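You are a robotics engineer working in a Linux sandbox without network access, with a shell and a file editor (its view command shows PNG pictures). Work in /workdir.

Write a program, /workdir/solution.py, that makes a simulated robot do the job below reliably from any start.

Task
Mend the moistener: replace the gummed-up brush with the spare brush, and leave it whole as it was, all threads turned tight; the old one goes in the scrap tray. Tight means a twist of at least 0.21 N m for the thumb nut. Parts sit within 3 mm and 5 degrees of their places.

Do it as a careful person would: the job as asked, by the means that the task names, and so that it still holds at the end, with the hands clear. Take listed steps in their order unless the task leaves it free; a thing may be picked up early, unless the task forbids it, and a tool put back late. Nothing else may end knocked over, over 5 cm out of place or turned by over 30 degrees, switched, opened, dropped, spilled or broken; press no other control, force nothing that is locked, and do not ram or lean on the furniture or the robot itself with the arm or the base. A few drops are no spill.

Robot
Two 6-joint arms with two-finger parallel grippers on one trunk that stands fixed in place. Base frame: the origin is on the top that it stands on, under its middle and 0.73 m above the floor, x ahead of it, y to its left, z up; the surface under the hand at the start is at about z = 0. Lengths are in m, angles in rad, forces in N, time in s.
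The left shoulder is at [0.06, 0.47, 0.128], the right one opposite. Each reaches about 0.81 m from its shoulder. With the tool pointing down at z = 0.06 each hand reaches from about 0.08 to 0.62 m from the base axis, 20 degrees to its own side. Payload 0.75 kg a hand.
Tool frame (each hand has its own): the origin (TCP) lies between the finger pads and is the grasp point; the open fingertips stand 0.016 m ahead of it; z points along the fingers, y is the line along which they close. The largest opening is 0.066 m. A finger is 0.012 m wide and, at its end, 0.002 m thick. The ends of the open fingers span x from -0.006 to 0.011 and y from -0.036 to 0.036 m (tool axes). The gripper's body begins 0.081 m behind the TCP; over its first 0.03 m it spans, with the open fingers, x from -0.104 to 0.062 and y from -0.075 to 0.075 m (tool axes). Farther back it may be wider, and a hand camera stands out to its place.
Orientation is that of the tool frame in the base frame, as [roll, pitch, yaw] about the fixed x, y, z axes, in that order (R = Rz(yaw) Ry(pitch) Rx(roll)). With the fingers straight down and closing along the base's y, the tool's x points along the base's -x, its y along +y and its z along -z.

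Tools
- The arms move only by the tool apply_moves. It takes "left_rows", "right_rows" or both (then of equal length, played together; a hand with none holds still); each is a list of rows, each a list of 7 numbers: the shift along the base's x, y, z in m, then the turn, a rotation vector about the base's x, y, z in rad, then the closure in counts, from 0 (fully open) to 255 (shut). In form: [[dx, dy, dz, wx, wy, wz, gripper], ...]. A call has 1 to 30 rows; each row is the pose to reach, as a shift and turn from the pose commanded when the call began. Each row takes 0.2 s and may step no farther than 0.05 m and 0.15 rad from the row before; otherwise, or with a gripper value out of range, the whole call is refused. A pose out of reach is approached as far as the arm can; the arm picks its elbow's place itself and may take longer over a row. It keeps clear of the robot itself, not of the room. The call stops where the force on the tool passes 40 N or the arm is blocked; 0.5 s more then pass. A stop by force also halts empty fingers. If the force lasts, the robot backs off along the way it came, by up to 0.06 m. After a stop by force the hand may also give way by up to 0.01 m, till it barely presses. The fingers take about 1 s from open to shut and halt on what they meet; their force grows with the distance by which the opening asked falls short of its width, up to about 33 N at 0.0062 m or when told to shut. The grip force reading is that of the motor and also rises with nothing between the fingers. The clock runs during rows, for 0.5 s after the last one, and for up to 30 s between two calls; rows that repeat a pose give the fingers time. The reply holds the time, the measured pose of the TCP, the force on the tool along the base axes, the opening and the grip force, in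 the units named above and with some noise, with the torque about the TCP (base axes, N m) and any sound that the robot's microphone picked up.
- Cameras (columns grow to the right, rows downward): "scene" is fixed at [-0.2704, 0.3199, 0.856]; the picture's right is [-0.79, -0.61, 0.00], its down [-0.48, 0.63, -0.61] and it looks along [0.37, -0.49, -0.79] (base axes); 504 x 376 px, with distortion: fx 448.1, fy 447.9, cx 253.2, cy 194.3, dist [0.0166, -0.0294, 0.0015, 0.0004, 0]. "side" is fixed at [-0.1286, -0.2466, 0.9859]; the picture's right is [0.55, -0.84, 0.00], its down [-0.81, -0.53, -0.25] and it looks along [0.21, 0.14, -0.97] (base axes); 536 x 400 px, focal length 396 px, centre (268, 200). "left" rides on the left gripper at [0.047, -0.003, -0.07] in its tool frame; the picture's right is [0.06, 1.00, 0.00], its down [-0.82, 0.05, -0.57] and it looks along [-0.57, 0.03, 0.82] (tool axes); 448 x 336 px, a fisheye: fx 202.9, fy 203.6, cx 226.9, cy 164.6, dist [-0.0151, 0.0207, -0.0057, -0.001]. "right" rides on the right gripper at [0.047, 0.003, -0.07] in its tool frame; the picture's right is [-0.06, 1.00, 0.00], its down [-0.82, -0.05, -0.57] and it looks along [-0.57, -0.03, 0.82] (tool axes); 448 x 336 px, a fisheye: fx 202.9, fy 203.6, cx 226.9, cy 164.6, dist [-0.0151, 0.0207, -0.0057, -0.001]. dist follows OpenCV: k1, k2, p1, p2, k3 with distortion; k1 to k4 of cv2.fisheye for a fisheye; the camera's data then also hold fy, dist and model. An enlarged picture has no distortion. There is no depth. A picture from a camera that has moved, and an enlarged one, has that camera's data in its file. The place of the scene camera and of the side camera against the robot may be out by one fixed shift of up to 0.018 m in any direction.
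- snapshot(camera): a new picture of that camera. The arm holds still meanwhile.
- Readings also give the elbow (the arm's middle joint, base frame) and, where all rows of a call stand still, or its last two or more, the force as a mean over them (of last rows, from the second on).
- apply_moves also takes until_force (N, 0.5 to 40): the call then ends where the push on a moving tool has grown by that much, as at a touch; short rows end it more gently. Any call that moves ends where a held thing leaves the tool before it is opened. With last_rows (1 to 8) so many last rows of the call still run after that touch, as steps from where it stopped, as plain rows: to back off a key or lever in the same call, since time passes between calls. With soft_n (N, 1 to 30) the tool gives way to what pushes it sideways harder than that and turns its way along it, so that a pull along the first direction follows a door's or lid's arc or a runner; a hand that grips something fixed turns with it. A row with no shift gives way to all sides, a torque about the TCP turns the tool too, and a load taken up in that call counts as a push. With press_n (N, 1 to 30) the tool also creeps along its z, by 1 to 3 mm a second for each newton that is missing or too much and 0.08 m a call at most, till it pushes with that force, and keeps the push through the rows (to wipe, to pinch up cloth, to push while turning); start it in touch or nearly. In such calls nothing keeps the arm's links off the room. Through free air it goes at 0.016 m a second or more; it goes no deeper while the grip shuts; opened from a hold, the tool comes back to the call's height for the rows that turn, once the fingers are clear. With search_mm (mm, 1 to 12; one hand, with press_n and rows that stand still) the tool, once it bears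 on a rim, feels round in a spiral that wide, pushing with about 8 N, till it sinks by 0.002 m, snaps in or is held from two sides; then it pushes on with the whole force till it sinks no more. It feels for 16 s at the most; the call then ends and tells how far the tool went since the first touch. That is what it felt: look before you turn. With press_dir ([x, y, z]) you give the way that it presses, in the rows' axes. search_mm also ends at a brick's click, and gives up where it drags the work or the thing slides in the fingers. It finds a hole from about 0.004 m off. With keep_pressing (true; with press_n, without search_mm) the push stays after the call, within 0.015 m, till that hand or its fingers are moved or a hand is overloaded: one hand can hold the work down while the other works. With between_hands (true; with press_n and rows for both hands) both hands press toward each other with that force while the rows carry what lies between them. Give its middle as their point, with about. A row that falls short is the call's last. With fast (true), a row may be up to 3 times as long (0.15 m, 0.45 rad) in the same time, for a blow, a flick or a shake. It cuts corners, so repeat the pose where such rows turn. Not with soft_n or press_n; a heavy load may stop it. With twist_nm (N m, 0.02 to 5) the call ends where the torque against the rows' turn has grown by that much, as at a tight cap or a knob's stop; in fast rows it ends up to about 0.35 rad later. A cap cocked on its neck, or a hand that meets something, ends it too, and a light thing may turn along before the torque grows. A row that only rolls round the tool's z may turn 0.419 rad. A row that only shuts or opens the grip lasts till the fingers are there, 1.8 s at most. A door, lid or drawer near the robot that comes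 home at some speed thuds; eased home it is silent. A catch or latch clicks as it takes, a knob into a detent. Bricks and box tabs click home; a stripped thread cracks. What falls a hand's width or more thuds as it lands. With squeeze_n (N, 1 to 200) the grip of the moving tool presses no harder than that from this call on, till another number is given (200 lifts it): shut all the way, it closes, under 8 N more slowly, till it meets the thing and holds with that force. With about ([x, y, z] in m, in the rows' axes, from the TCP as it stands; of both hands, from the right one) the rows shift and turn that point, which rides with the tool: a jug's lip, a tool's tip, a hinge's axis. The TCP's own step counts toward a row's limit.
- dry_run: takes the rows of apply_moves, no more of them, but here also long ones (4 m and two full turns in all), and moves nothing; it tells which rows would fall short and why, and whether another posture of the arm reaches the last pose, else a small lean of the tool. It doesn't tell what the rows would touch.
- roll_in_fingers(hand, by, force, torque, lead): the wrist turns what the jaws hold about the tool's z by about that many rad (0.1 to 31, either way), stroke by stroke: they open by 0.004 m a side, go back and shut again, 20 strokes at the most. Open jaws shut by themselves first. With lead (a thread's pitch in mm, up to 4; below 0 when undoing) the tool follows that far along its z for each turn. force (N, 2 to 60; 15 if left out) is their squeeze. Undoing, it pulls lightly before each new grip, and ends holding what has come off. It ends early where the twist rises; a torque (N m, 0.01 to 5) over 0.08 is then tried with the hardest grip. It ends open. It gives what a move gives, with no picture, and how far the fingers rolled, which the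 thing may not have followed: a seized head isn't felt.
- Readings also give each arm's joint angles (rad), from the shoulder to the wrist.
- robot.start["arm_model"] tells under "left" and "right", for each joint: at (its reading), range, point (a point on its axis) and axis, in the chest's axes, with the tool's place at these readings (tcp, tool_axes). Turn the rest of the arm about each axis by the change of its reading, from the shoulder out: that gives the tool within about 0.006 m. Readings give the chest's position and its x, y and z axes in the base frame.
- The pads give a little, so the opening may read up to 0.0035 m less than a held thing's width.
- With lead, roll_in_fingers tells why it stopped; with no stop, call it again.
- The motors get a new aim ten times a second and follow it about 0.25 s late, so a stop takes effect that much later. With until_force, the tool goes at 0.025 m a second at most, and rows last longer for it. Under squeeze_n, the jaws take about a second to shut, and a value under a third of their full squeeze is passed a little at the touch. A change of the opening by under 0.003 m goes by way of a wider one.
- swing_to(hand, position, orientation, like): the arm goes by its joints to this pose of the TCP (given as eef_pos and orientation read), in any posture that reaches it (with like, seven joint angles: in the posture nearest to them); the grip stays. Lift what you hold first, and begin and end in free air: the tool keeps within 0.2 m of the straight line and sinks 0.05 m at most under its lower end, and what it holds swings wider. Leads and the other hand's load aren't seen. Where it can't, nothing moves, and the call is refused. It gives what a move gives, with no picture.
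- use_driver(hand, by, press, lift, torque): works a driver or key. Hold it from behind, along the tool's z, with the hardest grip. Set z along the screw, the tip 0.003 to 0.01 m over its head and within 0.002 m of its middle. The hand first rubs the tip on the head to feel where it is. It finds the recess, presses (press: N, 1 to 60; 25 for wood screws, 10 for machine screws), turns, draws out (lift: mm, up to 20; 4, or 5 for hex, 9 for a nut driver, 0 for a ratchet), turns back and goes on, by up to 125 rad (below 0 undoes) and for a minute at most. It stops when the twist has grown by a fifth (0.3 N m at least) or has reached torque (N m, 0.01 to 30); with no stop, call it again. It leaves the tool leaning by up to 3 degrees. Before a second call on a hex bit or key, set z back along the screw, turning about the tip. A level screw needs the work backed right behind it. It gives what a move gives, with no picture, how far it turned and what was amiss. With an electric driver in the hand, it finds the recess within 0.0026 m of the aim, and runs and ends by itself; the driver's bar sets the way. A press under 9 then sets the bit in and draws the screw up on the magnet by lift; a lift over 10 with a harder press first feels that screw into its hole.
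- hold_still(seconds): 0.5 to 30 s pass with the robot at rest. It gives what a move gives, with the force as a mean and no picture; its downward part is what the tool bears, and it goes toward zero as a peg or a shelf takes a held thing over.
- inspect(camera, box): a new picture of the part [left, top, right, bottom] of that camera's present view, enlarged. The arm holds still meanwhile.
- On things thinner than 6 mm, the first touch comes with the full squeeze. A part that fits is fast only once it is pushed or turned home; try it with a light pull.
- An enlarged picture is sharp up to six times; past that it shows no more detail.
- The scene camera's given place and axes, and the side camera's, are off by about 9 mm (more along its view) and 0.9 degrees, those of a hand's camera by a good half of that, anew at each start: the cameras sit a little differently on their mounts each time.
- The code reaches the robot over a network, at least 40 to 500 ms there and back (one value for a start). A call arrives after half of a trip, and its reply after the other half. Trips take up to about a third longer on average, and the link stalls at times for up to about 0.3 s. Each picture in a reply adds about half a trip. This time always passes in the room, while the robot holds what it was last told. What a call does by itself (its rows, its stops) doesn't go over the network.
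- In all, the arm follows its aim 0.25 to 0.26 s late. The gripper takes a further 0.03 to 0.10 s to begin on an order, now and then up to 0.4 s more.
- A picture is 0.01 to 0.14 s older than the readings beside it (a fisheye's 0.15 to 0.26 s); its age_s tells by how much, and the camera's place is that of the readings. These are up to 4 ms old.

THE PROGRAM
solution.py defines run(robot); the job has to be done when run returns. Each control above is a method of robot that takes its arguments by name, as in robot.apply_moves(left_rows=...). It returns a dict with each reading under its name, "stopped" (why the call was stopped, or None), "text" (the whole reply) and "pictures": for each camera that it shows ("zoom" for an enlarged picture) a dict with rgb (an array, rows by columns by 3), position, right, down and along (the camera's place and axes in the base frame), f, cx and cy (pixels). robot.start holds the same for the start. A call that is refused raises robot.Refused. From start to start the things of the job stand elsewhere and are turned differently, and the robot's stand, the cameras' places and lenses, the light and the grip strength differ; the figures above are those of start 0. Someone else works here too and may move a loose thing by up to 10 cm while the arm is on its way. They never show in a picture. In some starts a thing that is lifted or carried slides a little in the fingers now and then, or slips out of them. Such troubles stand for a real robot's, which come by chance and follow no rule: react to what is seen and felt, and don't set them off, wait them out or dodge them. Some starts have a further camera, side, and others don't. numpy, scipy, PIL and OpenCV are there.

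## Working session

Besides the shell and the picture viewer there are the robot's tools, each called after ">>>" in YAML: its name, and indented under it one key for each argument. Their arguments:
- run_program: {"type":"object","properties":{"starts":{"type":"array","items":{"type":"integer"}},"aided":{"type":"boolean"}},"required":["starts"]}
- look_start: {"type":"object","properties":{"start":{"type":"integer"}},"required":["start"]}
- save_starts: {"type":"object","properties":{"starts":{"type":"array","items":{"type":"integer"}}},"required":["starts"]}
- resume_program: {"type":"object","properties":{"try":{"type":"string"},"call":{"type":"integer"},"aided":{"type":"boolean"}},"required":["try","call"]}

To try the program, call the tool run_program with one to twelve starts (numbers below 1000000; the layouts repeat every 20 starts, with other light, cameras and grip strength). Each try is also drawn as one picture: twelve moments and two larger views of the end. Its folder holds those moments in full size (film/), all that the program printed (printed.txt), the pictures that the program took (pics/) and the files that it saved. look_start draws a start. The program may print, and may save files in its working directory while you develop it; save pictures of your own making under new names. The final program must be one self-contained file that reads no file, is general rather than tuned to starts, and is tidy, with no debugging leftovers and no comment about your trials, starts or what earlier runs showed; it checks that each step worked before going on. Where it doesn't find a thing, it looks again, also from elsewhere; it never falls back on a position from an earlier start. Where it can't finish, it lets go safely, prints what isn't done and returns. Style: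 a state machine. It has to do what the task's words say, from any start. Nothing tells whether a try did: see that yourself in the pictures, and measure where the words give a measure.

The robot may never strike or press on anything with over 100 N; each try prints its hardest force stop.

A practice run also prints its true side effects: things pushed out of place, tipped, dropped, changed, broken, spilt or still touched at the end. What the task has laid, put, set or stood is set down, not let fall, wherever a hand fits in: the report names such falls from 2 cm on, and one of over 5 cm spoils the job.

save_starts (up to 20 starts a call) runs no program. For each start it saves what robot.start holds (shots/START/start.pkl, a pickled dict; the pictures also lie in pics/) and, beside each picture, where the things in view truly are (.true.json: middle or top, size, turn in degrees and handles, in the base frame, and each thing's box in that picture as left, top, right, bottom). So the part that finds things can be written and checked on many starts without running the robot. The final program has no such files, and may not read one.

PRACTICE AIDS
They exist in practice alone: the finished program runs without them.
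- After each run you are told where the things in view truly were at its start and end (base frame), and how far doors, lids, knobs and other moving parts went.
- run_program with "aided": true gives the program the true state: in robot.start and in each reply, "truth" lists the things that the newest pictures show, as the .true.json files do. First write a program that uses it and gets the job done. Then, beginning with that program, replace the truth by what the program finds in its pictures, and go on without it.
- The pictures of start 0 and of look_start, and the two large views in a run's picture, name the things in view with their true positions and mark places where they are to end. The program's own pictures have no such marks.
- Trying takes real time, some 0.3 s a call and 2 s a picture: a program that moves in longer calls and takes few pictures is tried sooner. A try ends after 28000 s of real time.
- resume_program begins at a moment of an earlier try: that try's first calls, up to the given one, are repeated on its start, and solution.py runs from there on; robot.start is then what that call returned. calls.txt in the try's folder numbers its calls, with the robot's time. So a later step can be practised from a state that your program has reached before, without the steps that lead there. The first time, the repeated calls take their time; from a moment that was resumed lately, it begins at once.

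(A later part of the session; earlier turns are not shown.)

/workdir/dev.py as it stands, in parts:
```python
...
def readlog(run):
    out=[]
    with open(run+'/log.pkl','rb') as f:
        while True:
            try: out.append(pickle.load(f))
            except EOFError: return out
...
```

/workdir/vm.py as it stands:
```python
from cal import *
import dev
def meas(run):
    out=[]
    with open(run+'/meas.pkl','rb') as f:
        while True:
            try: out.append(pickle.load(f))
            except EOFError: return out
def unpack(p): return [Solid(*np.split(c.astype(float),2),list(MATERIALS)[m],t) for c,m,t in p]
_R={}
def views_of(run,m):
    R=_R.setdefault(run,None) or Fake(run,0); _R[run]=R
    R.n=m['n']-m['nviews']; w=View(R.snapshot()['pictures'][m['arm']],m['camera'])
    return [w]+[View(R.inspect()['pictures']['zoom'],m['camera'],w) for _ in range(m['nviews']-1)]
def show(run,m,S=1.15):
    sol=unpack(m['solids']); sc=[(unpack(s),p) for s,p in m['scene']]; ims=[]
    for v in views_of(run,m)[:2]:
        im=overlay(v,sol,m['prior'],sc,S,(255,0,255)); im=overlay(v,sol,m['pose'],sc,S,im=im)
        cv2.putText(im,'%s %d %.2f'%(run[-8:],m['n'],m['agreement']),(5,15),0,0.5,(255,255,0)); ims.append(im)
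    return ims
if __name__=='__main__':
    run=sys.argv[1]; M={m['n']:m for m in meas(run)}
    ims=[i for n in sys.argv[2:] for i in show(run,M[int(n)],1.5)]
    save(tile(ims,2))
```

```bash
cd /workdir && cat > tr.py <<'E'
from dev import *
import sys
run=sys.argv[1]; names=sys.argv[2].split(','); lo,hi=int(sys.argv[3]),int(sys.argv[4])
last={}
for i,(nm,k,r) in enumerate(readlog(run)):
    if not lo<=i<=hi: continue
    for t in r.get('truth') or []:
        if any(n in t['name'] for n in names):
            d={a:b for a,b in t.items() if a not in('box','boxes','size','name')}
            if last.get(t['name'])!=d: print(i,nm,t['name'],d)
            last[t['name']]=d
E
python3 tr.py runs/020_start6 brush,moist,plate 300 400 | cut -c1-260
```

```text
300 apply_moves clean brush {'centre': [0.208, 0.0, 0.044], 'yaw': -90.0, 'tilt': 0, 'foot_top_z': [0.008, 0.08]}
300 apply_moves spare brush {'centre': [0.24, 0.007, 0.098], 'yaw': -90.0, 'tilt': 5, 'foot_top_z': [0.059, 0.137]}
300 apply_moves clean brush {'centre': [0.272, 0.0, 0.044], 'yaw': -90.0, 'tilt': 0, 'foot_top_z': [0.008, 0.08]}
300 apply_moves keeper plate {'centre': [0.396, 0.352, 0.018], 'yaw': -45.0, 'tilt': 0, 'foot_top_z': [0.0, 0.036]}
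300 apply_moves gummed-up brush {'centre': [0.23, 0.235, 0.04], 'yaw': -89.0, 'tilt': 0, 'foot_top_z': [0.004, 0.076]}
300 apply_moves brush stand {'centre': [0.191, -0.208, 0.01], 'yaw': -106.0, 'tilt': 0, 'foot_top_z': [0.0, 0.02]}
301 apply_moves clean brush {'centre': [0.208, 0.0, 0.044], 'yaw': -90.0, 'tilt': 0, 'foot_top_z': [0.008, 0.08]}
301 apply_moves spare brush {'centre': [0.24, 0.006, 0.094], 'yaw': -90.0, 'tilt': 5, 'foot_top_z': [0.055, 0.133]}
301 apply_moves clean brush {'centre': [0.272, 0.0, 0.044], 'yaw': -90.0, 'tilt': 0, 'foot_top_z': [0.008, 0.08]}
302 apply_moves clean brush {'centre': [0.208, 0.0, 0.044], 'yaw': -90.0, 'tilt': 0, 'foot_top_z': [0.008, 0.08]}
302 apply_moves spare brush {'centre': [0.24, 0.007, 0.088], 'yaw': -90.0, 'tilt': 5, 'foot_top_z': [0.049, 0.127]}
302 apply_moves clean brush {'centre': [0.272, 0.0, 0.044], 'yaw': -90.0, 'tilt': 0, 'foot_top_z': [0.008, 0.08]}
303 snapshot clean brush {'centre': [0.208, 0.0, 0.044], 'yaw': -90.0, 'tilt': 0, 'foot_top_z': [0.008, 0.08]}
303 snapshot spare brush {'centre': [0.24, 0.006, 0.087], 'yaw': -90.0, 'tilt': 5, 'foot_top_z': [0.048, 0.126]}
303 snapshot clean brush {'centre': [0.272, 0.0, 0.044], 'yaw': -90.0, 'tilt': 0, 'foot_top_z': [0.008, 0.08]}
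304 inspect clean brush {'centre': [0.208, 0.0, 0.044], 'yaw': -90.0, 'tilt': 0, 'foot_top_z': [0.008, 0.08]}
304 inspect spare brush {'centre': [0.24, 0.006, 0.087], 'yaw': -90.0, 'tilt': 5, 'foot_top_z': [0.048, 0.125]}
304 inspect clean brush {'centre': [0.272, 0.0, 0.044], 'yaw': -90.0, 'tilt': 0, 'foot_top_z': [0.008, 0.08]}
305 snapshot clean brush {'centre': [0.208, 0.0, 0.044], 'yaw': -90.0, 'tilt': 0, 'foot_top_z': [0.008, 0.08]}
305 snapshot spare brush {'centre': [0.24, 0.006, 0.087], 'yaw': -90.0, 'tilt': 4, 'foot_top_z': [0.048, 0.125]}
305 snapshot clean brush {'centre': [0.272, 0.0, 0.044], 'yaw': -90.0, 'tilt': 0, 'foot_top_z': [0.008, 0.08]}
306 inspect clean brush {'centre': [0.208, 0.0, 0.044], 'yaw': -90.0, 'tilt': 0, 'foot_top_z': [0.008, 0.08]}
306 inspect clean brush {'centre': [0.272, 0.0, 0.044], 'yaw': -90.0, 'tilt': 0, 'foot_top_z': [0.008, 0.08]}
307 apply_moves clean brush {'centre': [0.208, 0.0, 0.044], 'yaw': -90.0, 'tilt': 0, 'foot_top_z': [0.008, 0.08]}
307 apply_moves spare brush {'centre': [0.239, 0.006, 0.094], 'yaw': -90.0, 'tilt': 6, 'foot_top_z': [0.054, 0.133]}
307 apply_moves clean brush {'centre': [0.272, 0.0, 0.044], 'yaw': -90.0, 'tilt': 0, 'foot_top_z': [0.008, 0.08]}
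308 apply_moves clean brush {'centre': [0.208, 0.0, 0.044], 'yaw': -90.0, 'tilt': 0, 'foot_top_z': [0.008, 0.08]}
308 apply_moves spare brush {'centre': [0.24, 0.007, 0.093], 'yaw': -90.0, 'tilt': 6, 'foot_top_z': [0.054, 0.133]}
308 apply_moves clean brush {'centre': [0.272, 0.0, 0.044], 'yaw': -90.0, 'tilt': 0, 'foot_top_z': [0.008, 0.08]}
309 apply_moves clean brush {'centre': [0.208, 0.0, 0.044], 'yaw': -90.0, 'tilt': 0, 'foot_top_z': [0.008, 0.08]}
309 apply_moves spare brush {'centre': [0.241, 0.007, 0.09], 'yaw': -90.0, 'tilt': 6, 'foot_top_z': [0.05, 0.13]}
309 apply_moves clean brush {'centre': [0.272, 0.0, 0.044], 'yaw': -90.0, 'tilt': 0, 'foot_top_z': [0.008, 0.08]}
310 apply_moves clean brush {'centre': [0.208, 0.0, 0.044], 'yaw': -90.0, 'tilt': 0, 'foot_top_z': [0.008, 0.08]}
310 apply_moves spare brush {'centre': [0.241, 0.006, 0.083], 'yaw': -90.0, 'tilt': 6, 'foot_top_z': [0.044, 0.123]}
310 apply_moves clean brush {'centre': [0.272, 0.0, 0.044], 'yaw': -90.0, 'tilt': 0, 'foot_top_z': [0.008, 0.08]}
311 apply_moves clean brush {'centre': [0.208, 0.0, 0.044], 'yaw': -90.0, 'tilt': 0, 'foot_top_z': [0.008, 0.08]}
311 apply_moves spare brush {'centre': [0.239, 0.006, 0.079], 'yaw': -90.0, 'tilt': 6, 'foot_top_z': [0.04, 0.119]}
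311 apply_moves clean brush {'centre': [0.272, 0.0, 0.044], 'yaw': -90.0, 'tilt': 0, 'foot_top_z': [0.008, 0.08]}
312 apply_moves clean brush {'centre': [0.208, 0.0, 0.044], 'yaw': -90.0, 'tilt': 0, 'foot_top_z': [0.008, 0.08]}
312 apply_moves spare brush {'centre': [0.24, 0.007, 0.076], 'yaw': -90.0, 'tilt': 6, 'foot_top_z': [0.036, 0.115]}
312 apply_moves clean brush {'centre': [0.272, 0.0, 0.044], 'yaw': -90.0, 'tilt': 0, 'foot_top_z': [0.008, 0.08]}
313 apply_moves clean brush {'centre': [0.208, 0.0, 0.044], 'yaw': -90.0, 'tilt': 0, 'foot_top_z': [0.008, 0.08]}
313 apply_moves spare brush {'centre': [0.241, 0.006, 0.071], 'yaw': -90.0, 'tilt': 6, 'foot_top_z': [0.032, 0.111]}
313 apply_moves clean brush {'centre': [0.272, 0.0, 0.044], 'yaw': -90.0, 'tilt': 0, 'foot_top_z': [0.008, 0.08]}
314 apply_moves clean brush {'centre': [0.208, 0.0, 0.044], 'yaw': -90.0, 'tilt': 0, 'foot_top_z': [0.008, 0.08]}
314 apply_moves spare brush {'centre': [0.24, 0.006, 0.067], 'yaw': -90.0, 'tilt': 6, 'foot_top_z': [0.027, 0.106]}
314 apply_moves clean brush {'centre': [0.272, 0.0, 0.044], 'yaw': -90.0, 'tilt': 0, 'foot_top_z': [0.008, 0.08]}
315 apply_moves clean brush {'centre': [0.208, 0.0, 0.044], 'yaw': -90.0, 'tilt': 0, 'foot_top_z': [0.008, 0.08]}
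315 apply_moves spare brush {'centre': [0.24, 0.007, 0.064], 'yaw': -90.0, 'tilt': 6, 'foot_top_z': [0.024, 0.103]}
315 apply_moves clean brush {'centre': [0.272, 0.0, 0.044], 'yaw': -90.0, 'tilt': 0, 'foot_top_z': [0.008, 0.08]}
316 apply_moves clean brush {'centre': [0.208, 0.0, 0.044], 'yaw': -90.0, 'tilt': 0, 'foot_top_z': [0.008, 0.08]}
316 apply_moves spare brush {'centre': [0.24, 0.007, 0.063], 'yaw': -90.0, 'tilt': 7, 'foot_top_z': [0.023, 0.103]}
316 apply_moves clean brush {'centre': [0.272, 0.0, 0.044], 'yaw': -90.0, 'tilt': 0, 'foot_top_z': [0.008, 0.08]}
317 apply_moves clean brush {'centre': [0.208, 0.0, 0.044], 'yaw': -90.0, 'tilt': 0, 'foot_top_z': [0.008, 0.08]}
317 apply_moves spare brush {'centre': [0.24, 0.009, 0.063], 'yaw': -90.0, 'tilt': 7, 'foot_top_z': [0.022, 0.103]}
317 apply_moves clean brush {'centre': [0.272, 0.0, 0.044], 'yaw': -90.0, 'tilt': 0, 'foot_top_z': [0.008, 0.08]}
318 apply_moves clean brush {'centre': [0.208, 0.0, 0.044], 'yaw': -90.0, 'tilt': 0, 'foot_top_z': [0.008, 0.08]}
318 apply_moves spare brush {'centre': [0.24, 0.009, 0.062], 'yaw': -90.0, 'tilt': 7, 'foot_top_z': [0.022, 0.103]}
318 apply_moves clean brush {'centre': [0.272, 0.0, 0.044], 'yaw': -90.0, 'tilt': 0, 'foot_top_z': [0.008, 0.08]}
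319 snapshot clean brush {'centre': [0.208, 0.0, 0.044], 'yaw': -90.0, 'tilt': 0, 'foot_top_z': [0.008, 0.08]}
319 snapshot spare brush {'centre': [0.24, 0.009, 0.063], 'yaw': -90.0, 'tilt': 7, 'foot_top_z': [0.022, 0.103]}
319 snapshot clean brush {'centre': [0.272, 0.0, 0.044], 'yaw': -90.0, 'tilt': 0, 'foot_top_z': [0.008, 0.08]}
320 inspect clean brush {'centre': [0.208, 0.0, 0.044], 'yaw': -90.0, 'tilt': 0, 'foot_top_z': [0.008, 0.08]}
320 inspect clean brush {'centre': [0.272, 0.0, 0.044], 'yaw': -90.0, 'tilt': 0, 'foot_top_z': [0.008, 0.08]}
321 apply_moves clean brush {'centre': [0.208, 0.0, 0.044], 'yaw': -90.0, 'tilt': 0, 'foot_top_z': [0.008, 0.08]}
321 apply_moves spare brush {'centre': [0.24, 0.003, 0.055], 'yaw': -89.0, 'tilt': 23, 'foot_top_z': [0.008, 0.102]}
321 apply_moves clean brush {'centre': [0.272, 0.0, 0.044], 'yaw': -90.0, 'tilt': 0, 'foot_top_z': [0.008, 0.08]}
322 apply_moves clean brush {'centre': [0.208, 0.0, 0.044], 'yaw': -90.0, 'tilt': 0, 'foot_top_z': [0.008, 0.08]}
322 apply_moves clean brush {'centre': [0.272, 0.0, 0.044], 'yaw': -90.0, 'tilt': 0, 'foot_top_z': [0.008, 0.08]}
323 snapshot clean brush {'centre': [0.208, 0.0, 0.044], 'yaw': -90.0, 'tilt': 0, 'foot_top_z': [0.008, 0.08]}
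323 snapshot clean brush {'centre': [0.272, 0.0, 0.044], 'yaw': -90.0, 'tilt': 0, 'foot_top_z': [0.008, 0.08]}
324 inspect clean brush {'centre': [0.208, 0.0, 0.044], 'yaw': -90.0, 'tilt': 0, 'foot_top_z': [0.008, 0.08]}
324 inspect clean brush {'centre': [0.272, 0.0, 0.044], 'yaw': -90.0, 'tilt': 0, 'foot_top_z': [0.008, 0.08]}
325 snapshot clean brush {'centre': [0.208, 0.0, 0.044], 'yaw': -90.0, 'tilt': 0, 'foot_top_z': [0.008, 0.08]}
325 snapshot clean brush {'centre': [0.272, 0.0, 0.044], 'yaw': -90.0, 'tilt': 0, 'foot_top_z': [0.008, 0.08]}
326 inspect clean brush {'centre': [0.208, 0.0, 0.044], 'yaw': -90.0, 'tilt': 0, 'foot_top_z': [0.008, 0.08]}
326 inspect clean brush {'centre': [0.272, 0.0, 0.044], 'yaw': -90.0, 'tilt': 0, 'foot_top_z': [0.008, 0.08]}
327 apply_moves clean brush {'centre': [0.208, 0.0, 0.044], 'yaw': -90.0, 'tilt': 0, 'foot_top_z': [0.008, 0.08]}
327 apply_moves clean brush {'centre': [0.272, 0.0, 0.044], 'yaw': -90.0, 'tilt': 0, 'foot_top_z': [0.008, 0.08]}
328 apply_moves clean brush {'centre': [0.208, 0.0, 0.044], 'yaw': -90.0, 'tilt': 0, 'foot_top_z': [0.008, 0.08]}
328 apply_moves clean brush {'centre': [0.272, 0.0, 0.044], 'yaw': -90.0, 'tilt': 0, 'foot_top_z': [0.008, 0.08]}
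329 apply_moves clean brush {'centre': [0.208, 0.0, 0.044], 'yaw': -90.0, 'tilt': 0, 'foot_top_z': [0.008, 0.08]}
329 apply_moves clean brush {'centre': [0.272, 0.0, 0.044], 'yaw': -90.0, 'tilt': 0, 'foot_top_z': [0.008, 0.08]}
330 apply_moves clean brush {'centre': [0.208, 0.0, 0.044], 'yaw': -90.0, 'tilt': 0, 'foot_top_z': [0.008, 0.08]}
330 apply_moves clean brush {'centre': [0.272, 0.0, 0.044], 'yaw': -90.0, 'tilt': 0, 'foot_top_z': [0.008, 0.08]}
331 apply_moves clean brush {'centre': [0.208, 0.0, 0.044], 'yaw': -90.0, 'tilt': 0, 'foot_top_z': [0.008, 0.08]}
331 apply_moves clean brush {'centre': [0.272, 0.0, 0.044], 'yaw': -90.0, 'tilt': 0, 'foot_top_z': [0.008, 0.08]}
332 snapshot clean brush {'centre': [0.208, 0.0, 0.044], 'yaw': -90.0, 'tilt': 0, 'foot_top_z': [0.008, 0.08]}
332 snapshot clean brush {'centre': [0.272, 0.0, 0.044], 'yaw': -90.0, 'tilt': 0, 'foot_top_z': [0.008, 0.08]}
333 inspect clean brush {'centre': [0.208, 0.0, 0.044], 'yaw': -90.0, 'tilt': 0, 'foot_top_z': [0.008, 0.08]}
333 inspect clean brush {'centre': [0.272, 0.0, 0.044], 'yaw': -90.0, 'tilt': 0, 'foot_top_z': [0.008, 0.08]}
334 apply_moves clean brush {'centre': [0.208, 0.0, 0.044], 'yaw': -90.0, 'tilt': 0, 'foot_top_z': [0.008, 0.08]}
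334 apply_moves clean brush {'centre': [0.272, 0.0, 0.044], 'yaw': -90.0, 'tilt': 0, 'foot_top_z': [0.008, 0.08]}
335 apply_moves clean brush {'centre': [0.208, 0.0, 0.044], 'yaw': -90.0, 'tilt': 0, 'foot_top_z': [0.008, 0.08]}
335 apply_moves clean brush {'centre': [0.272, 0.0, 0.044], 'yaw': -90.0, 'tilt': 0, 'foot_top_z': [0.008, 0.08]}
336 apply_moves clean brush {'centre': [0.208, 0.0, 0.044], 'yaw': -90.0, 'tilt': 0, 'foot_top_z': [0.008, 0.08]}
336 apply_moves clean brush {'centre': [0.272, 0.0, 0.044], 'yaw': -90.0, 'tilt': 0, 'foot_top_z': [0.008, 0.08]}
337 snapshot clean brush {'centre': [0.208, 0.0, 0.044], 'yaw': -90.0, 'tilt': 0, 'foot_top_z': [0.008, 0.08]}
337 snapshot clean brush {'centre': [0.272, 0.0, 0.044], 'yaw': -90.0, 'tilt': 0, 'foot_top_z': [0.008, 0.08]}
338 inspect clean brush {'centre': [0.208, 0.0, 0.044], 'yaw': -90.0, 'tilt': 0, 'foot_top_z': [0.008, 0.08]}
338 inspect clean brush {'centre': [0.272, 0.0, 0.044], 'yaw': -90.0, 'tilt': 0, 'foot_top_z': [0.008, 0.08]}
339 apply_moves clean brush {'centre': [0.208, 0.0, 0.044], 'yaw': -90.0, 'tilt': 0, 'foot_top_z': [0.008, 0.08]}
339 apply_moves clean brush {'centre': [0.272, 0.0, 0.044], 'yaw': -90.0, 'tilt': 0, 'foot_top_z': [0.008, 0.08]}
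340 snapshot clean brush {'centre': [0.208, 0.0, 0.044], 'yaw': -90.0, 'tilt': 0, 'foot_top_z': [0.008, 0.08]}
340 snapshot clean brush {'centre': [0.272, 0.0, 0.044], 'yaw': -90.0, 'tilt': 0, 'foot_top_z': [0.008, 0.08]}
341 inspect clean brush {'centre': [0.208, 0.0, 0.044], 'yaw': -90.0, 'tilt': 0, 'foot_top_z': [0.008, 0.08]}
341 inspect clean brush {'centre': [0.272, 0.0, 0.044], 'yaw': -90.0, 'tilt': 0, 'foot_top_z': [0.008, 0.08]}
342 apply_moves clean brush {'centre': [0.208, 0.0, 0.044], 'yaw': -90.0, 'tilt': 0, 'foot_top_z': [0.008, 0.08]}
342 apply_moves clean brush {'centre': [0.272, 0.0, 0.044], 'yaw': -90.0, 'tilt': 0, 'foot_top_z': [0.008, 0.08]}
343 apply_moves clean brush {'centre': [0.208, 0.0, 0.044], 'yaw': -90.0, 'tilt': 0, 'foot_top_z': [0.008, 0.08]}
343 apply_moves clean brush {'centre': [0.272, 0.0, 0.044], 'yaw': -90.0, 'tilt': 0, 'foot_top_z': [0.008, 0.08]}
344 apply_moves clean brush {'centre': [0.208, 0.0, 0.044], 'yaw': -90.0, 'tilt': 0, 'foot_top_z': [0.008, 0.08]}
344 apply_moves clean brush {'centre': [0.272, 0.0, 0.044], 'yaw': -90.0, 'tilt': 0, 'foot_top_z': [0.008, 0.08]}
345 apply_moves clean brush {'centre': [0.208, 0.0, 0.044], 'yaw': -90.0, 'tilt': 0, 'foot_top_z': [0.008, 0.08]}
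345 apply_moves clean brush {'centre': [0.272, 0.0, 0.044], 'yaw': -90.0, 'tilt': 0, 'foot_top_z': [0.008, 0.08]}
346 apply_moves clean brush {'centre': [0.208, 0.0, 0.044], 'yaw': -90.0, 'tilt': 0, 'foot_top_z': [0.008, 0.08]}
346 apply_moves clean brush {'centre': [0.272, 0.0, 0.044], 'yaw': -90.0, 'tilt': 0, 'foot_top_z': [0.008, 0.08]}
347 apply_moves clean brush {'centre': [0.208, 0.0, 0.044], 'yaw': -90.0, 'tilt': 0, 'foot_top_z': [0.008, 0.08]}
347 apply_moves clean brush {'centre': [0.272, 0.0, 0.044], 'yaw': -90.0, 'tilt': 0, 'foot_top_z': [0.008, 0.08]}
348 apply_moves clean brush {'centre': [0.208, 0.0, 0.044], 'yaw': -90.0, 'tilt': 0, 'foot_top_z': [0.008, 0.08]}
348 apply_moves clean brush {'centre': [0.272, 0.0, 0.044], 'yaw': -90.0, 'tilt': 0, 'foot_top_z': [0.008, 0.08]}
349 apply_moves clean brush {'centre': [0.208, 0.0, 0.044], 'yaw': -90.0, 'tilt': 0, 'foot_top_z': [0.008, 0.08]}
349 apply_moves clean brush {'centre': [0.272, 0.0, 0.044], 'yaw': -90.0, 'tilt': 0, 'foot_top_z': [0.008, 0.08]}
350 apply_moves clean brush {'centre': [0.208, 0.0, 0.044], 'yaw': -90.0, 'tilt': 0, 'foot_top_z': [0.008, 0.08]}
350 apply_moves clean brush {'centre': [0.272, 0.0, 0.044], 'yaw': -90.0, 'tilt': 0, 'foot_top_z': [0.008, 0.08]}
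351 apply_moves clean brush {'centre': [0.208, 0.0, 0.044], 'yaw': -90.0, 'tilt': 0, 'foot_top_z': [0.008, 0.08]}
351 apply_moves clean brush {'centre': [0.272, 0.0, 0.044], 'yaw': -90.0, 'tilt': 0, 'foot_top_z': [0.008, 0.08]}
352 apply_moves clean brush {'centre': [0.208, 0.0, 0.044], 'yaw': -90.0, 'tilt': 0, 'foot_top_z': [0.008, 0.08]}
352 apply_moves clean brush {'centre': [0.272, 0.0, 0.044], 'yaw': -90.0, 'tilt': 0, 'foot_top_z': [0.008, 0.08]}
352 apply_moves keeper plate {'centre': [0.396, 0.351, 0.018], 'yaw': -46.0, 'tilt': 0, 'foot_top_z': [0.0, 0.036]}
353 apply_moves clean brush {'centre': [0.208, 0.0, 0.044], 'yaw': -90.0, 'tilt': 0, 'foot_top_z': [0.008, 0.08]}
353 apply_moves clean brush {'centre': [0.272, 0.0, 0.044], 'yaw': -90.0, 'tilt': 0, 'foot_top_z': [0.008, 0.08]}
353 apply_moves keeper plate {'centre': [0.397, 0.351, 0.026], 'yaw': -46.0, 'tilt': 1, 'foot_top_z': [0.007, 0.045]}
< truncated lines 134-169 >
..._z': [0.008, 0.08]}
366 apply_moves spare brush {'centre': [0.243, -0.026, 0.06], 'yaw': -110.0, 'tilt': 76, 'foot_top_z': [0.015, 0.104]}
366 apply_moves clean brush {'centre': [0.272, 0.0, 0.044], 'yaw': -90.0, 'tilt': 0, 'foot_top_z': [0.008, 0.08]}
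366 apply_moves keeper plate {'centre': [0.24, -0.002, 0.114], 'yaw': -90.0, 'tilt': 2, 'foot_top_z': [0.092, 0.135]}
367 apply_moves clean brush {'centre': [0.208, 0.0, 0.044], 'yaw': -90.0, 'tilt': 0, 'foot_top_z': [0.008, 0.08]}
367 apply_moves spare brush {'centre': [0.243, -0.026, 0.059], 'yaw': -105.0, 'tilt': 75, 'foot_top_z': [0.015, 0.104]}
367 apply_moves clean brush {'centre': [0.272, 0.0, 0.044], 'yaw': -90.0, 'tilt': 0, 'foot_top_z': [0.008, 0.08]}
367 apply_moves keeper plate {'centre': [0.239, 0.0, 0.113], 'yaw': -90.0, 'tilt': 3, 'foot_top_z': [0.09, 0.135]}
368 apply_moves clean brush {'centre': [0.208, 0.0, 0.044], 'yaw': -90.0, 'tilt': 0, 'foot_top_z': [0.008, 0.08]}
368 apply_moves spare brush {'centre': [0.243, -0.025, 0.059], 'yaw': -103.0, 'tilt': 75, 'foot_top_z': [0.014, 0.103]}
368 apply_moves clean brush {'centre': [0.272, 0.0, 0.044], 'yaw': -90.0, 'tilt': 0, 'foot_top_z': [0.008, 0.08]}
368 apply_moves keeper plate {'centre': [0.239, 0.001, 0.113], 'yaw': -90.0, 'tilt': 3, 'foot_top_z': [0.09, 0.135]}
369 apply_moves clean brush {'centre': [0.208, 0.0, 0.044], 'yaw': -90.0, 'tilt': 0, 'foot_top_z': [0.008, 0.08]}
369 apply_moves spare brush {'centre': [0.243, -0.025, 0.059], 'yaw': -107.0, 'tilt': 75, 'foot_top_z': [0.014, 0.103]}
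369 apply_moves clean brush {'centre': [0.272, 0.0, 0.044], 'yaw': -90.0, 'tilt': 0, 'foot_top_z': [0.008, 0.08]}
369 apply_moves keeper plate {'centre': [0.24, 0.001, 0.113], 'yaw': -90.0, 'tilt': 3, 'foot_top_z': [0.091, 0.135]}
370 apply_moves clean brush {'centre': [0.208, 0.0, 0.044], 'yaw': -90.0, 'tilt': 0, 'foot_top_z': [0.008, 0.08]}
370 apply_moves spare brush {'centre': [0.243, -0.025, 0.059], 'yaw': -107.0, 'tilt': 76, 'foot_top_z': [0.015, 0.103]}
370 apply_moves clean brush {'centre': [0.272, 0.0, 0.044], 'yaw': -90.0, 'tilt': 0, 'foot_top_z': [0.008, 0.08]}
370 apply_moves keeper plate {'centre': [0.24, 0.0, 0.111], 'yaw': -90.0, 'tilt': 4, 'foot_top_z': [0.087, 0.135]}
371 apply_moves clean brush {'centre': [0.208, 0.0, 0.044], 'yaw': -90.0, 'tilt': 0, 'foot_top_z': [0.008, 0.08]}
371 apply_moves spare brush {'centre': [0.243, -0.025, 0.059], 'yaw': -111.0, 'tilt': 77, 'foot_top_z': [0.016, 0.103]}
371 apply_moves clean brush {'centre': [0.272, 0.0, 0.044], 'yaw': -90.0, 'tilt': 0, 'foot_top_z': [0.008, 0.08]}
371 apply_moves keeper plate {'centre': [0.241, 0.0, 0.109], 'yaw': -90.0, 'tilt': 6, 'foot_top_z': [0.082, 0.137]}
372 apply_moves clean brush {'centre': [0.208, 0.0, 0.044], 'yaw': -90.0, 'tilt': 0, 'foot_top_z': [0.008, 0.08]}
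372 apply_moves spare brush {'centre': [0.244, -0.025, 0.059], 'yaw': -117.0, 'tilt': 77, 'foot_top_z': [0.015, 0.103]}
372 apply_moves clean brush {'centre': [0.272, 0.0, 0.044], 'yaw': -90.0, 'tilt': 0, 'foot_top_z': [0.008, 0.08]}
372 apply_moves keeper plate {'centre': [0.242, 0.001, 0.108], 'yaw': -90.0, 'tilt': 7, 'foot_top_z': [0.078, 0.138]}
373 apply_moves clean brush {'centre': [0.208, 0.0, 0.044], 'yaw': -90.0, 'tilt': 0, 'foot_top_z': [0.008, 0.08]}
373 apply_moves spare brush {'centre': [0.244, -0.025, 0.059], 'yaw': -115.0, 'tilt': 76, 'foot_top_z': [0.015, 0.103]}
373 apply_moves clean brush {'centre': [0.272, 0.0, 0.044], 'yaw': -90.0, 'tilt': 0, 'foot_top_z': [0.008, 0.08]}
373 apply_moves keeper plate {'centre': [0.242, 0.001, 0.108], 'yaw': -90.0, 'tilt': 8, 'foot_top_z': [0.078, 0.138]}
374 apply_moves clean brush {'centre': [0.208, 0.0, 0.044], 'yaw': -90.0, 'tilt': 0, 'foot_top_z': [0.008, 0.08]}
374 apply_moves spare brush {'centre': [0.244, -0.025, 0.059], 'yaw': -113.0, 'tilt': 76, 'foot_top_z': [0.015, 0.103]}
374 apply_moves clean brush {'centre': [0.272, 0.0, 0.044], 'yaw': -90.0, 'tilt': 0, 'foot_top_z': [0.008, 0.08]}
374 apply_moves keeper plate {'centre': [0.242, 0.001, 0.108], 'yaw': -90.0, 'tilt': 8, 'foot_top_z': [0.077, 0.139]}
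375 snapshot clean brush {'centre': [0.208, 0.0, 0.044], 'yaw': -90.0, 'tilt': 0, 'foot_top_z': [0.008, 0.08]}
375 snapshot clean brush {'centre': [0.272, 0.0, 0.044], 'yaw': -90.0, 'tilt': 0, 'foot_top_z': [0.008, 0.08]}
376 inspect clean brush {'centre': [0.208, 0.0, 0.044], 'yaw': -90.0, 'tilt': 0, 'foot_top_z': [0.008, 0.08]}
376 inspect spare brush {'centre': [0.244, -0.025, 0.059], 'yaw': -112.0, 'tilt': 76, 'foot_top_z': [0.015, 0.103]}
376 inspect clean brush {'centre': [0.272, 0.0, 0.044], 'yaw': -90.0, 'tilt': 0, 'foot_top_z': [0.008, 0.08]}
377 apply_moves clean brush {'centre': [0.208, 0.0, 0.044], 'yaw': -90.0, 'tilt': 0, 'foot_top_z': [0.008, 0.08]}
377 apply_moves spare brush {'centre': [0.242, -0.024, 0.059], 'yaw': -103.0, 'tilt': 76, 'foot_top_z': [0.015, 0.103]}
377 apply_moves clean brush {'centre': [0.272, 0.0, 0.044], 'yaw': -90.0, 'tilt': 0, 'foot_top_z': [0.008, 0.08]}
377 apply_moves keeper plate {'centre': [0.24, 0.001, 0.112], 'yaw': -90.0, 'tilt': 3, 'foot_top_z': [0.089, 0.135]}
378 apply_moves clean brush {'centre': [0.208, 0.0, 0.044], 'yaw': -90.0, 'tilt': 0, 'foot_top_z': [0.008, 0.08]}
378 apply_moves spare brush {'centre': [0.242, -0.024, 0.059], 'yaw': -103.0, 'tilt': 75, 'foot_top_z': [0.014, 0.103]}
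378 apply_moves clean brush {'centre': [0.272, 0.0, 0.044], 'yaw': -90.0, 'tilt': 0, 'foot_top_z': [0.008, 0.08]}
378 apply_moves keeper plate {'centre': [0.24, 0.001, 0.115], 'yaw': -90.0, 'tilt': 0, 'foot_top_z': [0.097, 0.133]}
379 apply_moves clean brush {'centre': [0.208, 0.0, 0.044], 'yaw': -90.0, 'tilt': 0, 'foot_top_z': [0.008, 0.08]}
379 apply_moves spare brush {'centre': [0.243, -0.024, 0.059], 'yaw': -107.0, 'tilt': 76, 'foot_top_z': [0.014, 0.103]}
379 apply_moves clean brush {'centre': [0.272, 0.0, 0.044], 'yaw': -90.0, 'tilt': 0, 'foot_top_z': [0.008, 0.08]}
379 apply_moves keeper plate {'centre': [0.241, 0.001, 0.115], 'yaw': -90.0, 'tilt': 0, 'foot_top_z': [0.097, 0.133]}
380 apply_moves clean brush {'centre': [0.208, 0.0, 0.044], 'yaw': -90.0, 'tilt': 0, 'foot_top_z': [0.008, 0.08]}
380 apply_moves spare brush {'centre': [0.243, -0.024, 0.059], 'yaw': -106.0, 'tilt': 75, 'foot_top_z': [0.014, 0.103]}
380 apply_moves clean brush {'centre': [0.272, 0.0, 0.044], 'yaw': -90.0, 'tilt': 0, 'foot_top_z': [0.008, 0.08]}
380 apply_moves keeper plate {'centre': [0.241, 0.001, 0.115], 'yaw': -90.0, 'tilt': 0, 'foot_top_z': [0.096, 0.133]}
381 apply_moves clean brush {'centre': [0.208, 0.0, 0.044], 'yaw': -90.0, 'tilt': 0, 'foot_top_z': [0.008, 0.08]}
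381 apply_moves spare brush {'centre': [0.243, -0.024, 0.059], 'yaw': -106.0, 'tilt': 76, 'foot_top_z': [0.015, 0.103]}
381 apply_moves clean brush {'centre': [0.272, 0.0, 0.044], 'yaw': -90.0, 'tilt': 0, 'foot_top_z': [0.008, 0.08]}
381 apply_moves keeper plate {'centre': [0.241, 0.0, 0.114], 'yaw': -90.0, 'tilt': 0, 'foot_top_z': [0.096, 0.133]}
382 snapshot clean brush {'centre': [0.208, 0.0, 0.044], 'yaw': -90.0, 'tilt': 0, 'foot_top_z': [0.008, 0.08]}
382 snapshot clean brush {'centre': [0.272, 0.0, 0.044], 'yaw': -90.0, 'tilt': 0, 'foot_top_z': [0.008, 0.08]}
383 inspect clean brush {'centre': [0.208, 0.0, 0.044], 'yaw': -90.0, 'tilt': 0, 'foot_top_z': [0.008, 0.08]}
383 inspect spare brush {'centre': [0.243, -0.024, 0.059], 'yaw': -106.0, 'tilt': 77, 'foot_top_z': [0.015, 0.103]}
383 inspect clean brush {'centre': [0.272, 0.0, 0.044], 'yaw': -90.0, 'tilt': 0, 'foot_top_z': [0.008, 0.08]}
384 snapshot clean brush {'centre': [0.208, 0.0, 0.044], 'yaw': -90.0, 'tilt': 0, 'foot_top_z': [0.008, 0.08]}
384 snapshot spare brush {'centre': [0.243, -0.024, 0.059], 'yaw': -105.0, 'tilt': 77, 'foot_top_z': [0.015, 0.103]}
384 snapshot clean brush {'centre': [0.272, 0.0, 0.044], 'yaw': -90.0, 'tilt': 0, 'foot_top_z': [0.008, 0.08]}
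384 snapshot keeper plate {'centre': [0.241, 0.0, 0.114], 'yaw': -90.0, 'tilt': 0, 'foot_top_z': [0.095, 0.133]}
385 inspect clean brush {'centre': [0.208, 0.0, 0.044], 'yaw': -90.0, 'tilt': 0, 'foot_top_z': [0.008, 0.08]}
385 inspect spare brush {'centre': [0.242, -0.024, 0.059], 'yaw': -105.0, 'tilt': 77, 'foot_top_z': [0.015, 0.103]}
385 inspect clean brush {'centre': [0.272, 0.0, 0.044], 'yaw': -90.0, 'tilt': 0, 'foot_top_z': [0.008, 0.08]}
386 apply_moves clean brush {'centre': [0.208, 0.0, 0.044], 'yaw': -90.0, 'tilt': 0, 'foot_top_z': [0.008, 0.08]}
386 apply_moves spare brush {'centre': [0.242, -0.024, 0.059], 'yaw': -102.0, 'tilt': 78, 'foot_top_z': [0.016, 0.102]}
386 apply_moves clean brush {'centre': [0.272, 0.0, 0.044], 'yaw': -90.0, 'tilt': 0, 'foot_top_z': [0.008, 0.08]}
386 apply_moves keeper plate {'centre': [0.241, -0.001, 0.113], 'yaw': -90.0, 'tilt': 0, 'foot_top_z': [0.095, 0.132]}
387 apply_moves clean brush {'centre': [0.208, 0.0, 0.044], 'yaw': -90.0, 'tilt': 0, 'foot_top_z': [0.008, 0.08]}
387 apply_moves spare brush {'centre': [0.242, -0.024, 0.059], 'yaw': -101.0, 'tilt': 78, 'foot_top_z': [0.016, 0.102]}
387 apply_moves clean brush {'centre': [0.272, 0.0, 0.044], 'yaw': -90.0, 'tilt': 0, 'foot_top_z': [0.008, 0.08]}
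387 apply_moves keeper plate {'centre': [0.241, -0.001, 0.113], 'yaw': -90.0, 'tilt': 1, 'foot_top_z': [0.094, 0.132]}
388 apply_moves clean brush {'centre': [0.208, 0.0, 0.044], 'yaw': -90.0, 'tilt': 0, 'foot_top_z': [0.008, 0.08]}
388 apply_moves clean brush {'centre': [0.272, 0.0, 0.044], 'yaw': -90.0, 'tilt': 0, 'foot_top_z': [0.008, 0.08]}
388 apply_moves keeper plate {'centre': [0.241, 0.0, 0.113], 'yaw': -90.0, 'tilt': 1, 'foot_top_z': [0.093, 0.132]}
389 apply_moves clean brush {'centre': [0.208, 0.0, 0.044], 'yaw': -90.0, 'tilt': 0, 'foot_top_z': [0.008, 0.08]}
389 apply_moves spare brush {'centre': [0.241, -0.024, 0.059], 'yaw': -94.0, 'tilt': 78, 'foot_top_z': [0.016, 0.101]}
389 apply_moves clean brush {'centre': [0.272, 0.0, 0.044], 'yaw': -90.0, 'tilt': 0, 'foot_top_z': [0.008, 0.08]}
389 apply_moves keeper plate {'centre': [0.24, 0.001, 0.111], 'yaw': -90.0, 'tilt': 3, 'foot_top_z': [0.088, 0.133]}
390 apply_moves clean brush {'centre': [0.208, 0.0, 0.044], 'yaw': -90.0, 'tilt': 0, 'foot_top_z': [0.008, 0.08]}
390 apply_moves spare brush {'centre': [0.241, -0.024, 0.059], 'yaw': -97.0, 'tilt': 79, 'foot_top_z': [0.016, 0.101]}
390 apply_moves clean brush {'centre': [0.272, 0.0, 0.044], 'yaw': -90.0, 'tilt': 0, 'foot_top_z': [0.008, 0.08]}
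390 apply_moves keeper plate {'centre': [0.241, 0.001, 0.11], 'yaw': -90.0, 'tilt': 3, 'foot_top_z': [0.087, 0.134]}
391 apply_moves clean brush {'centre': [0.208, 0.0, 0.044], 'yaw': -90.0, 'tilt': 0, 'foot_top_z': [0.008, 0.08]}
391 apply_moves spare brush {'centre': [0.244, -0.023, 0.059], 'yaw': -116.0, 'tilt': 78, 'foot_top_z': [0.016, 0.102]}
391 apply_moves clean brush {'centre': [0.272, 0.0, 0.044], 'yaw': -90.0, 'tilt': 0, 'foot_top_z': [0.008, 0.08]}
391 apply_moves keeper plate {'centre': [0.245, 0.001, 0.109], 'yaw': -89.0, 'tilt': 6, 'foot_top_z': [0.082, 0.136]}
392 apply_moves clean brush {'centre': [0.208, 0.0, 0.044], 'yaw': -90.0, 'tilt': 0, 'foot_top_z': [0.008, 0.08]}
392 apply_moves spare brush {'centre': [0.244, -0.023, 0.059], 'yaw': -116.0, 'tilt': 78, 'foot_top_z': [0.015, 0.102]}
392 apply_moves clean brush {'centre': [0.272, 0.0, 0.044], 'yaw': -90.0, 'tilt': 0, 'foot_top_z': [0.008, 0.08]}
392 apply_moves keeper plate {'centre': [0.245, 0.001, 0.108], 'yaw': -89.0, 'tilt': 7, 'foot_top_z': [0.079, 0.137]}
393 apply_moves clean brush {'centre': [0.208, 0.0, 0.044], 'yaw': -90.0, 'tilt': 0, 'foot_top_z': [0.008, 0.08]}
393 apply_moves spare brush {'centre': [0.243, -0.023, 0.058], 'yaw': -114.0, 'tilt': 77, 'foot_top_z': [0.015, 0.102]}
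393 apply_moves clean brush {'centre': [0.272, 0.0, 0.044], 'yaw': -90.0, 'tilt': 0, 'foot_top_z': [0.008, 0.08]}
393 apply_moves keeper plate {'centre': [0.245, 0.002, 0.108], 'yaw': -89.0, 'tilt': 7, 'foot_top_z': [0.078, 0.137]}
394 apply_moves clean brush {'centre': [0.208, 0.0, 0.044], 'yaw': -90.0, 'tilt': 0, 'foot_top_z': [0.008, 0.08]}
394 apply_moves spare brush {'centre': [0.243, -0.023, 0.058], 'yaw': -112.0, 'tilt': 77, 'foot_top_z': [0.014, 0.102]}
394 apply_moves clean brush {'centre': [0.272, 0.0, 0.044], 'yaw': -90.0, 'tilt': 0, 'foot_top_z': [0.008, 0.08]}
394 apply_moves keeper plate {'centre': [0.245, 0.002, 0.107], 'yaw': -89.0, 'tilt': 8, 'foot_top_z': [0.077, 0.138]}
395 snapshot clean brush {'centre': [0.208, 0.0, 0.044], 'yaw': -90.0, 'tilt': 0, 'foot_top_z': [0.008, 0.08]}
395 snapshot spare brush {'centre': [0.243, -0.023, 0.058], 'yaw': -112.0, 'tilt': 76, 'foot_top_z': [0.014, 0.102]}
395 snapshot clean brush {'centre': [0.272, 0.0, 0.044], 'yaw': -90.0, 'tilt': 0, 'foot_top_z': [0.008, 0.08]}
396 inspect clean brush {'centre': [0.208, 0.0, 0.044], 'yaw': -90.0, 'tilt': 0, 'foot_top_z': [0.008, 0.08]}
396 inspect spare brush {'centre': [0.243, -0.023, 0.058], 'yaw': -111.0, 'tilt': 76, 'foot_top_z': [0.014, 0.102]}
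396 inspect clean brush {'centre': [0.272, 0.0, 0.044], 'yaw': -90.0, 'tilt': 0, 'foot_top_z': [0.008, 0.08]}
396 inspect keeper plate {'centre': [0.245, 0.002, 0.107], 'yaw': -90.0, 'tilt': 8, 'foot_top_z': [0.077, 0.138]}
397 apply_moves clean brush {'centre': [0.208, 0.0, 0.044], 'yaw': -90.0, 'tilt': 0, 'foot_top_z': [0.008, 0.08]}
397 apply_moves spare brush {'centre': [0.241, -0.021, 0.058], 'yaw': -91.0, 'tilt': 76, 'foot_top_z': [0.014, 0.101]}
397 apply_moves clean brush {'centre': [0.272, 0.0, 0.044], 'yaw': -90.0, 'tilt': 0, 'foot_top_z': [0.008, 0.08]}
397 apply_moves keeper plate {'centre': [0.241, 0.003, 0.11], 'yaw': -90.0, 'tilt': 3, 'foot_top_z': [0.086, 0.134]}
398 apply_moves clean brush {'centre': [0.208, 0.0, 0.044], 'yaw': -90.0, 'tilt': 0, 'foot_top_z': [0.008, 0.08]}
398 apply_moves spare brush {'centre': [0.241, -0.017, 0.055], 'yaw': -90.0, 'tilt': 69, 'foot_top_z': [0.008, 0.102]}
398 apply_moves clean brush {'centre': [0.272, 0.0, 0.044], 'yaw': -90.0, 'tilt': 0, 'foot_top_z': [0.008, 0.08]}
398 apply_moves keeper plate {'centre': [0.242, 0.002, 0.114], 'yaw': -90.0, 'tilt': 1, 'foot_top_z': [0.094, 0.135]}
399 apply_moves clean brush {'centre': [0.208, 0.0, 0.044], 'yaw': -90.0, 'tilt': 0, 'foot_top_z': [0.008, 0.08]}
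399 apply_moves spare brush {'centre': [0.241, -0.016, 0.055], 'yaw': -90.0, 'tilt': 68, 'foot_top_z': [0.008, 0.102]}
399 apply_moves clean brush {'centre': [0.272, 0.0, 0.044], 'yaw': -90.0, 'tilt': 0, 'foot_top_z': [0.008, 0.08]}
399 apply_moves keeper plate {'centre': [0.242, 0.001, 0.114], 'yaw': -90.0, 'tilt': 1, 'foot_top_z': [0.094, 0.134]}
400 snapshot clean brush {'centre': [0.208, 0.0, 0.044], 'yaw': -90.0, 'tilt': 0, 'foot_top_z': [0.008, 0.08]}
400 snapshot clean brush {'centre': [0.272, 0.0, 0.044], 'yaw': -90.0, 'tilt': 0, 'foot_top_z': [0.008, 0.08]}
400 snapshot keeper plate {'centre': [0.242, 0.0, 0.114], 'yaw': -90.0, 'tilt': 1, 'foot_top_z': [0.094, 0.134]}
```

```bash
cd /workdir && cat > tr.py <<'E'
from dev import *
import sys
run=sys.argv[1]; name=sys.argv[2]; lo,hi=int(sys.argv[3]),int(sys.argv[4])
last=None
for i,(nm,k,r) in enumerate(readlog(run)):
    if not lo<=i<=hi: continue
    for t in r.get('truth') or []:
        if name in t['name']:
            d=(t['centre'],t['yaw'],t['tilt'])
            if last is None or np.abs(np.subtract(d[0],last[0])).max()>float(sys.argv[5] if len(sys.argv)>5 else 0.002) or abs(d[2]-last[2])>1: print(i,nm[:5],*d); last=d
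E
python3 tr.py runs/020_start6 spare 275 300; python3 vm.py runs/020_start6 286 291 326
```

```text
275 apply [0.192, -0.208, 0.042] -107.0 0
280 apply [0.191, -0.208, 0.042] -106.0 2
281 apply [0.191, -0.208, 0.049] -106.0 2
282 apply [0.192, -0.208, 0.055] -107.0 2
283 apply [0.192, -0.208, 0.068] -107.0 2
284 apply [0.191, -0.208, 0.078] -106.0 2
287 apply [0.24, 0.004, 0.123] -91.0 2
292 apply [0.239, 0.007, 0.132] -90.0 5
293 apply [0.24, 0.006, 0.127] -90.0 5
294 apply [0.241, 0.006, 0.123] -90.0 5
295 apply [0.24, 0.007, 0.121] -90.0 5
296 apply [0.239, 0.007, 0.116] -90.0 5
297 apply [0.24, 0.006, 0.111] -90.0 5
298 apply [0.24, 0.007, 0.109] -90.0 5
299 apply [0.24, 0.007, 0.103] -90.0 5
300 apply [0.24, 0.007, 0.098] -90.0 5
```

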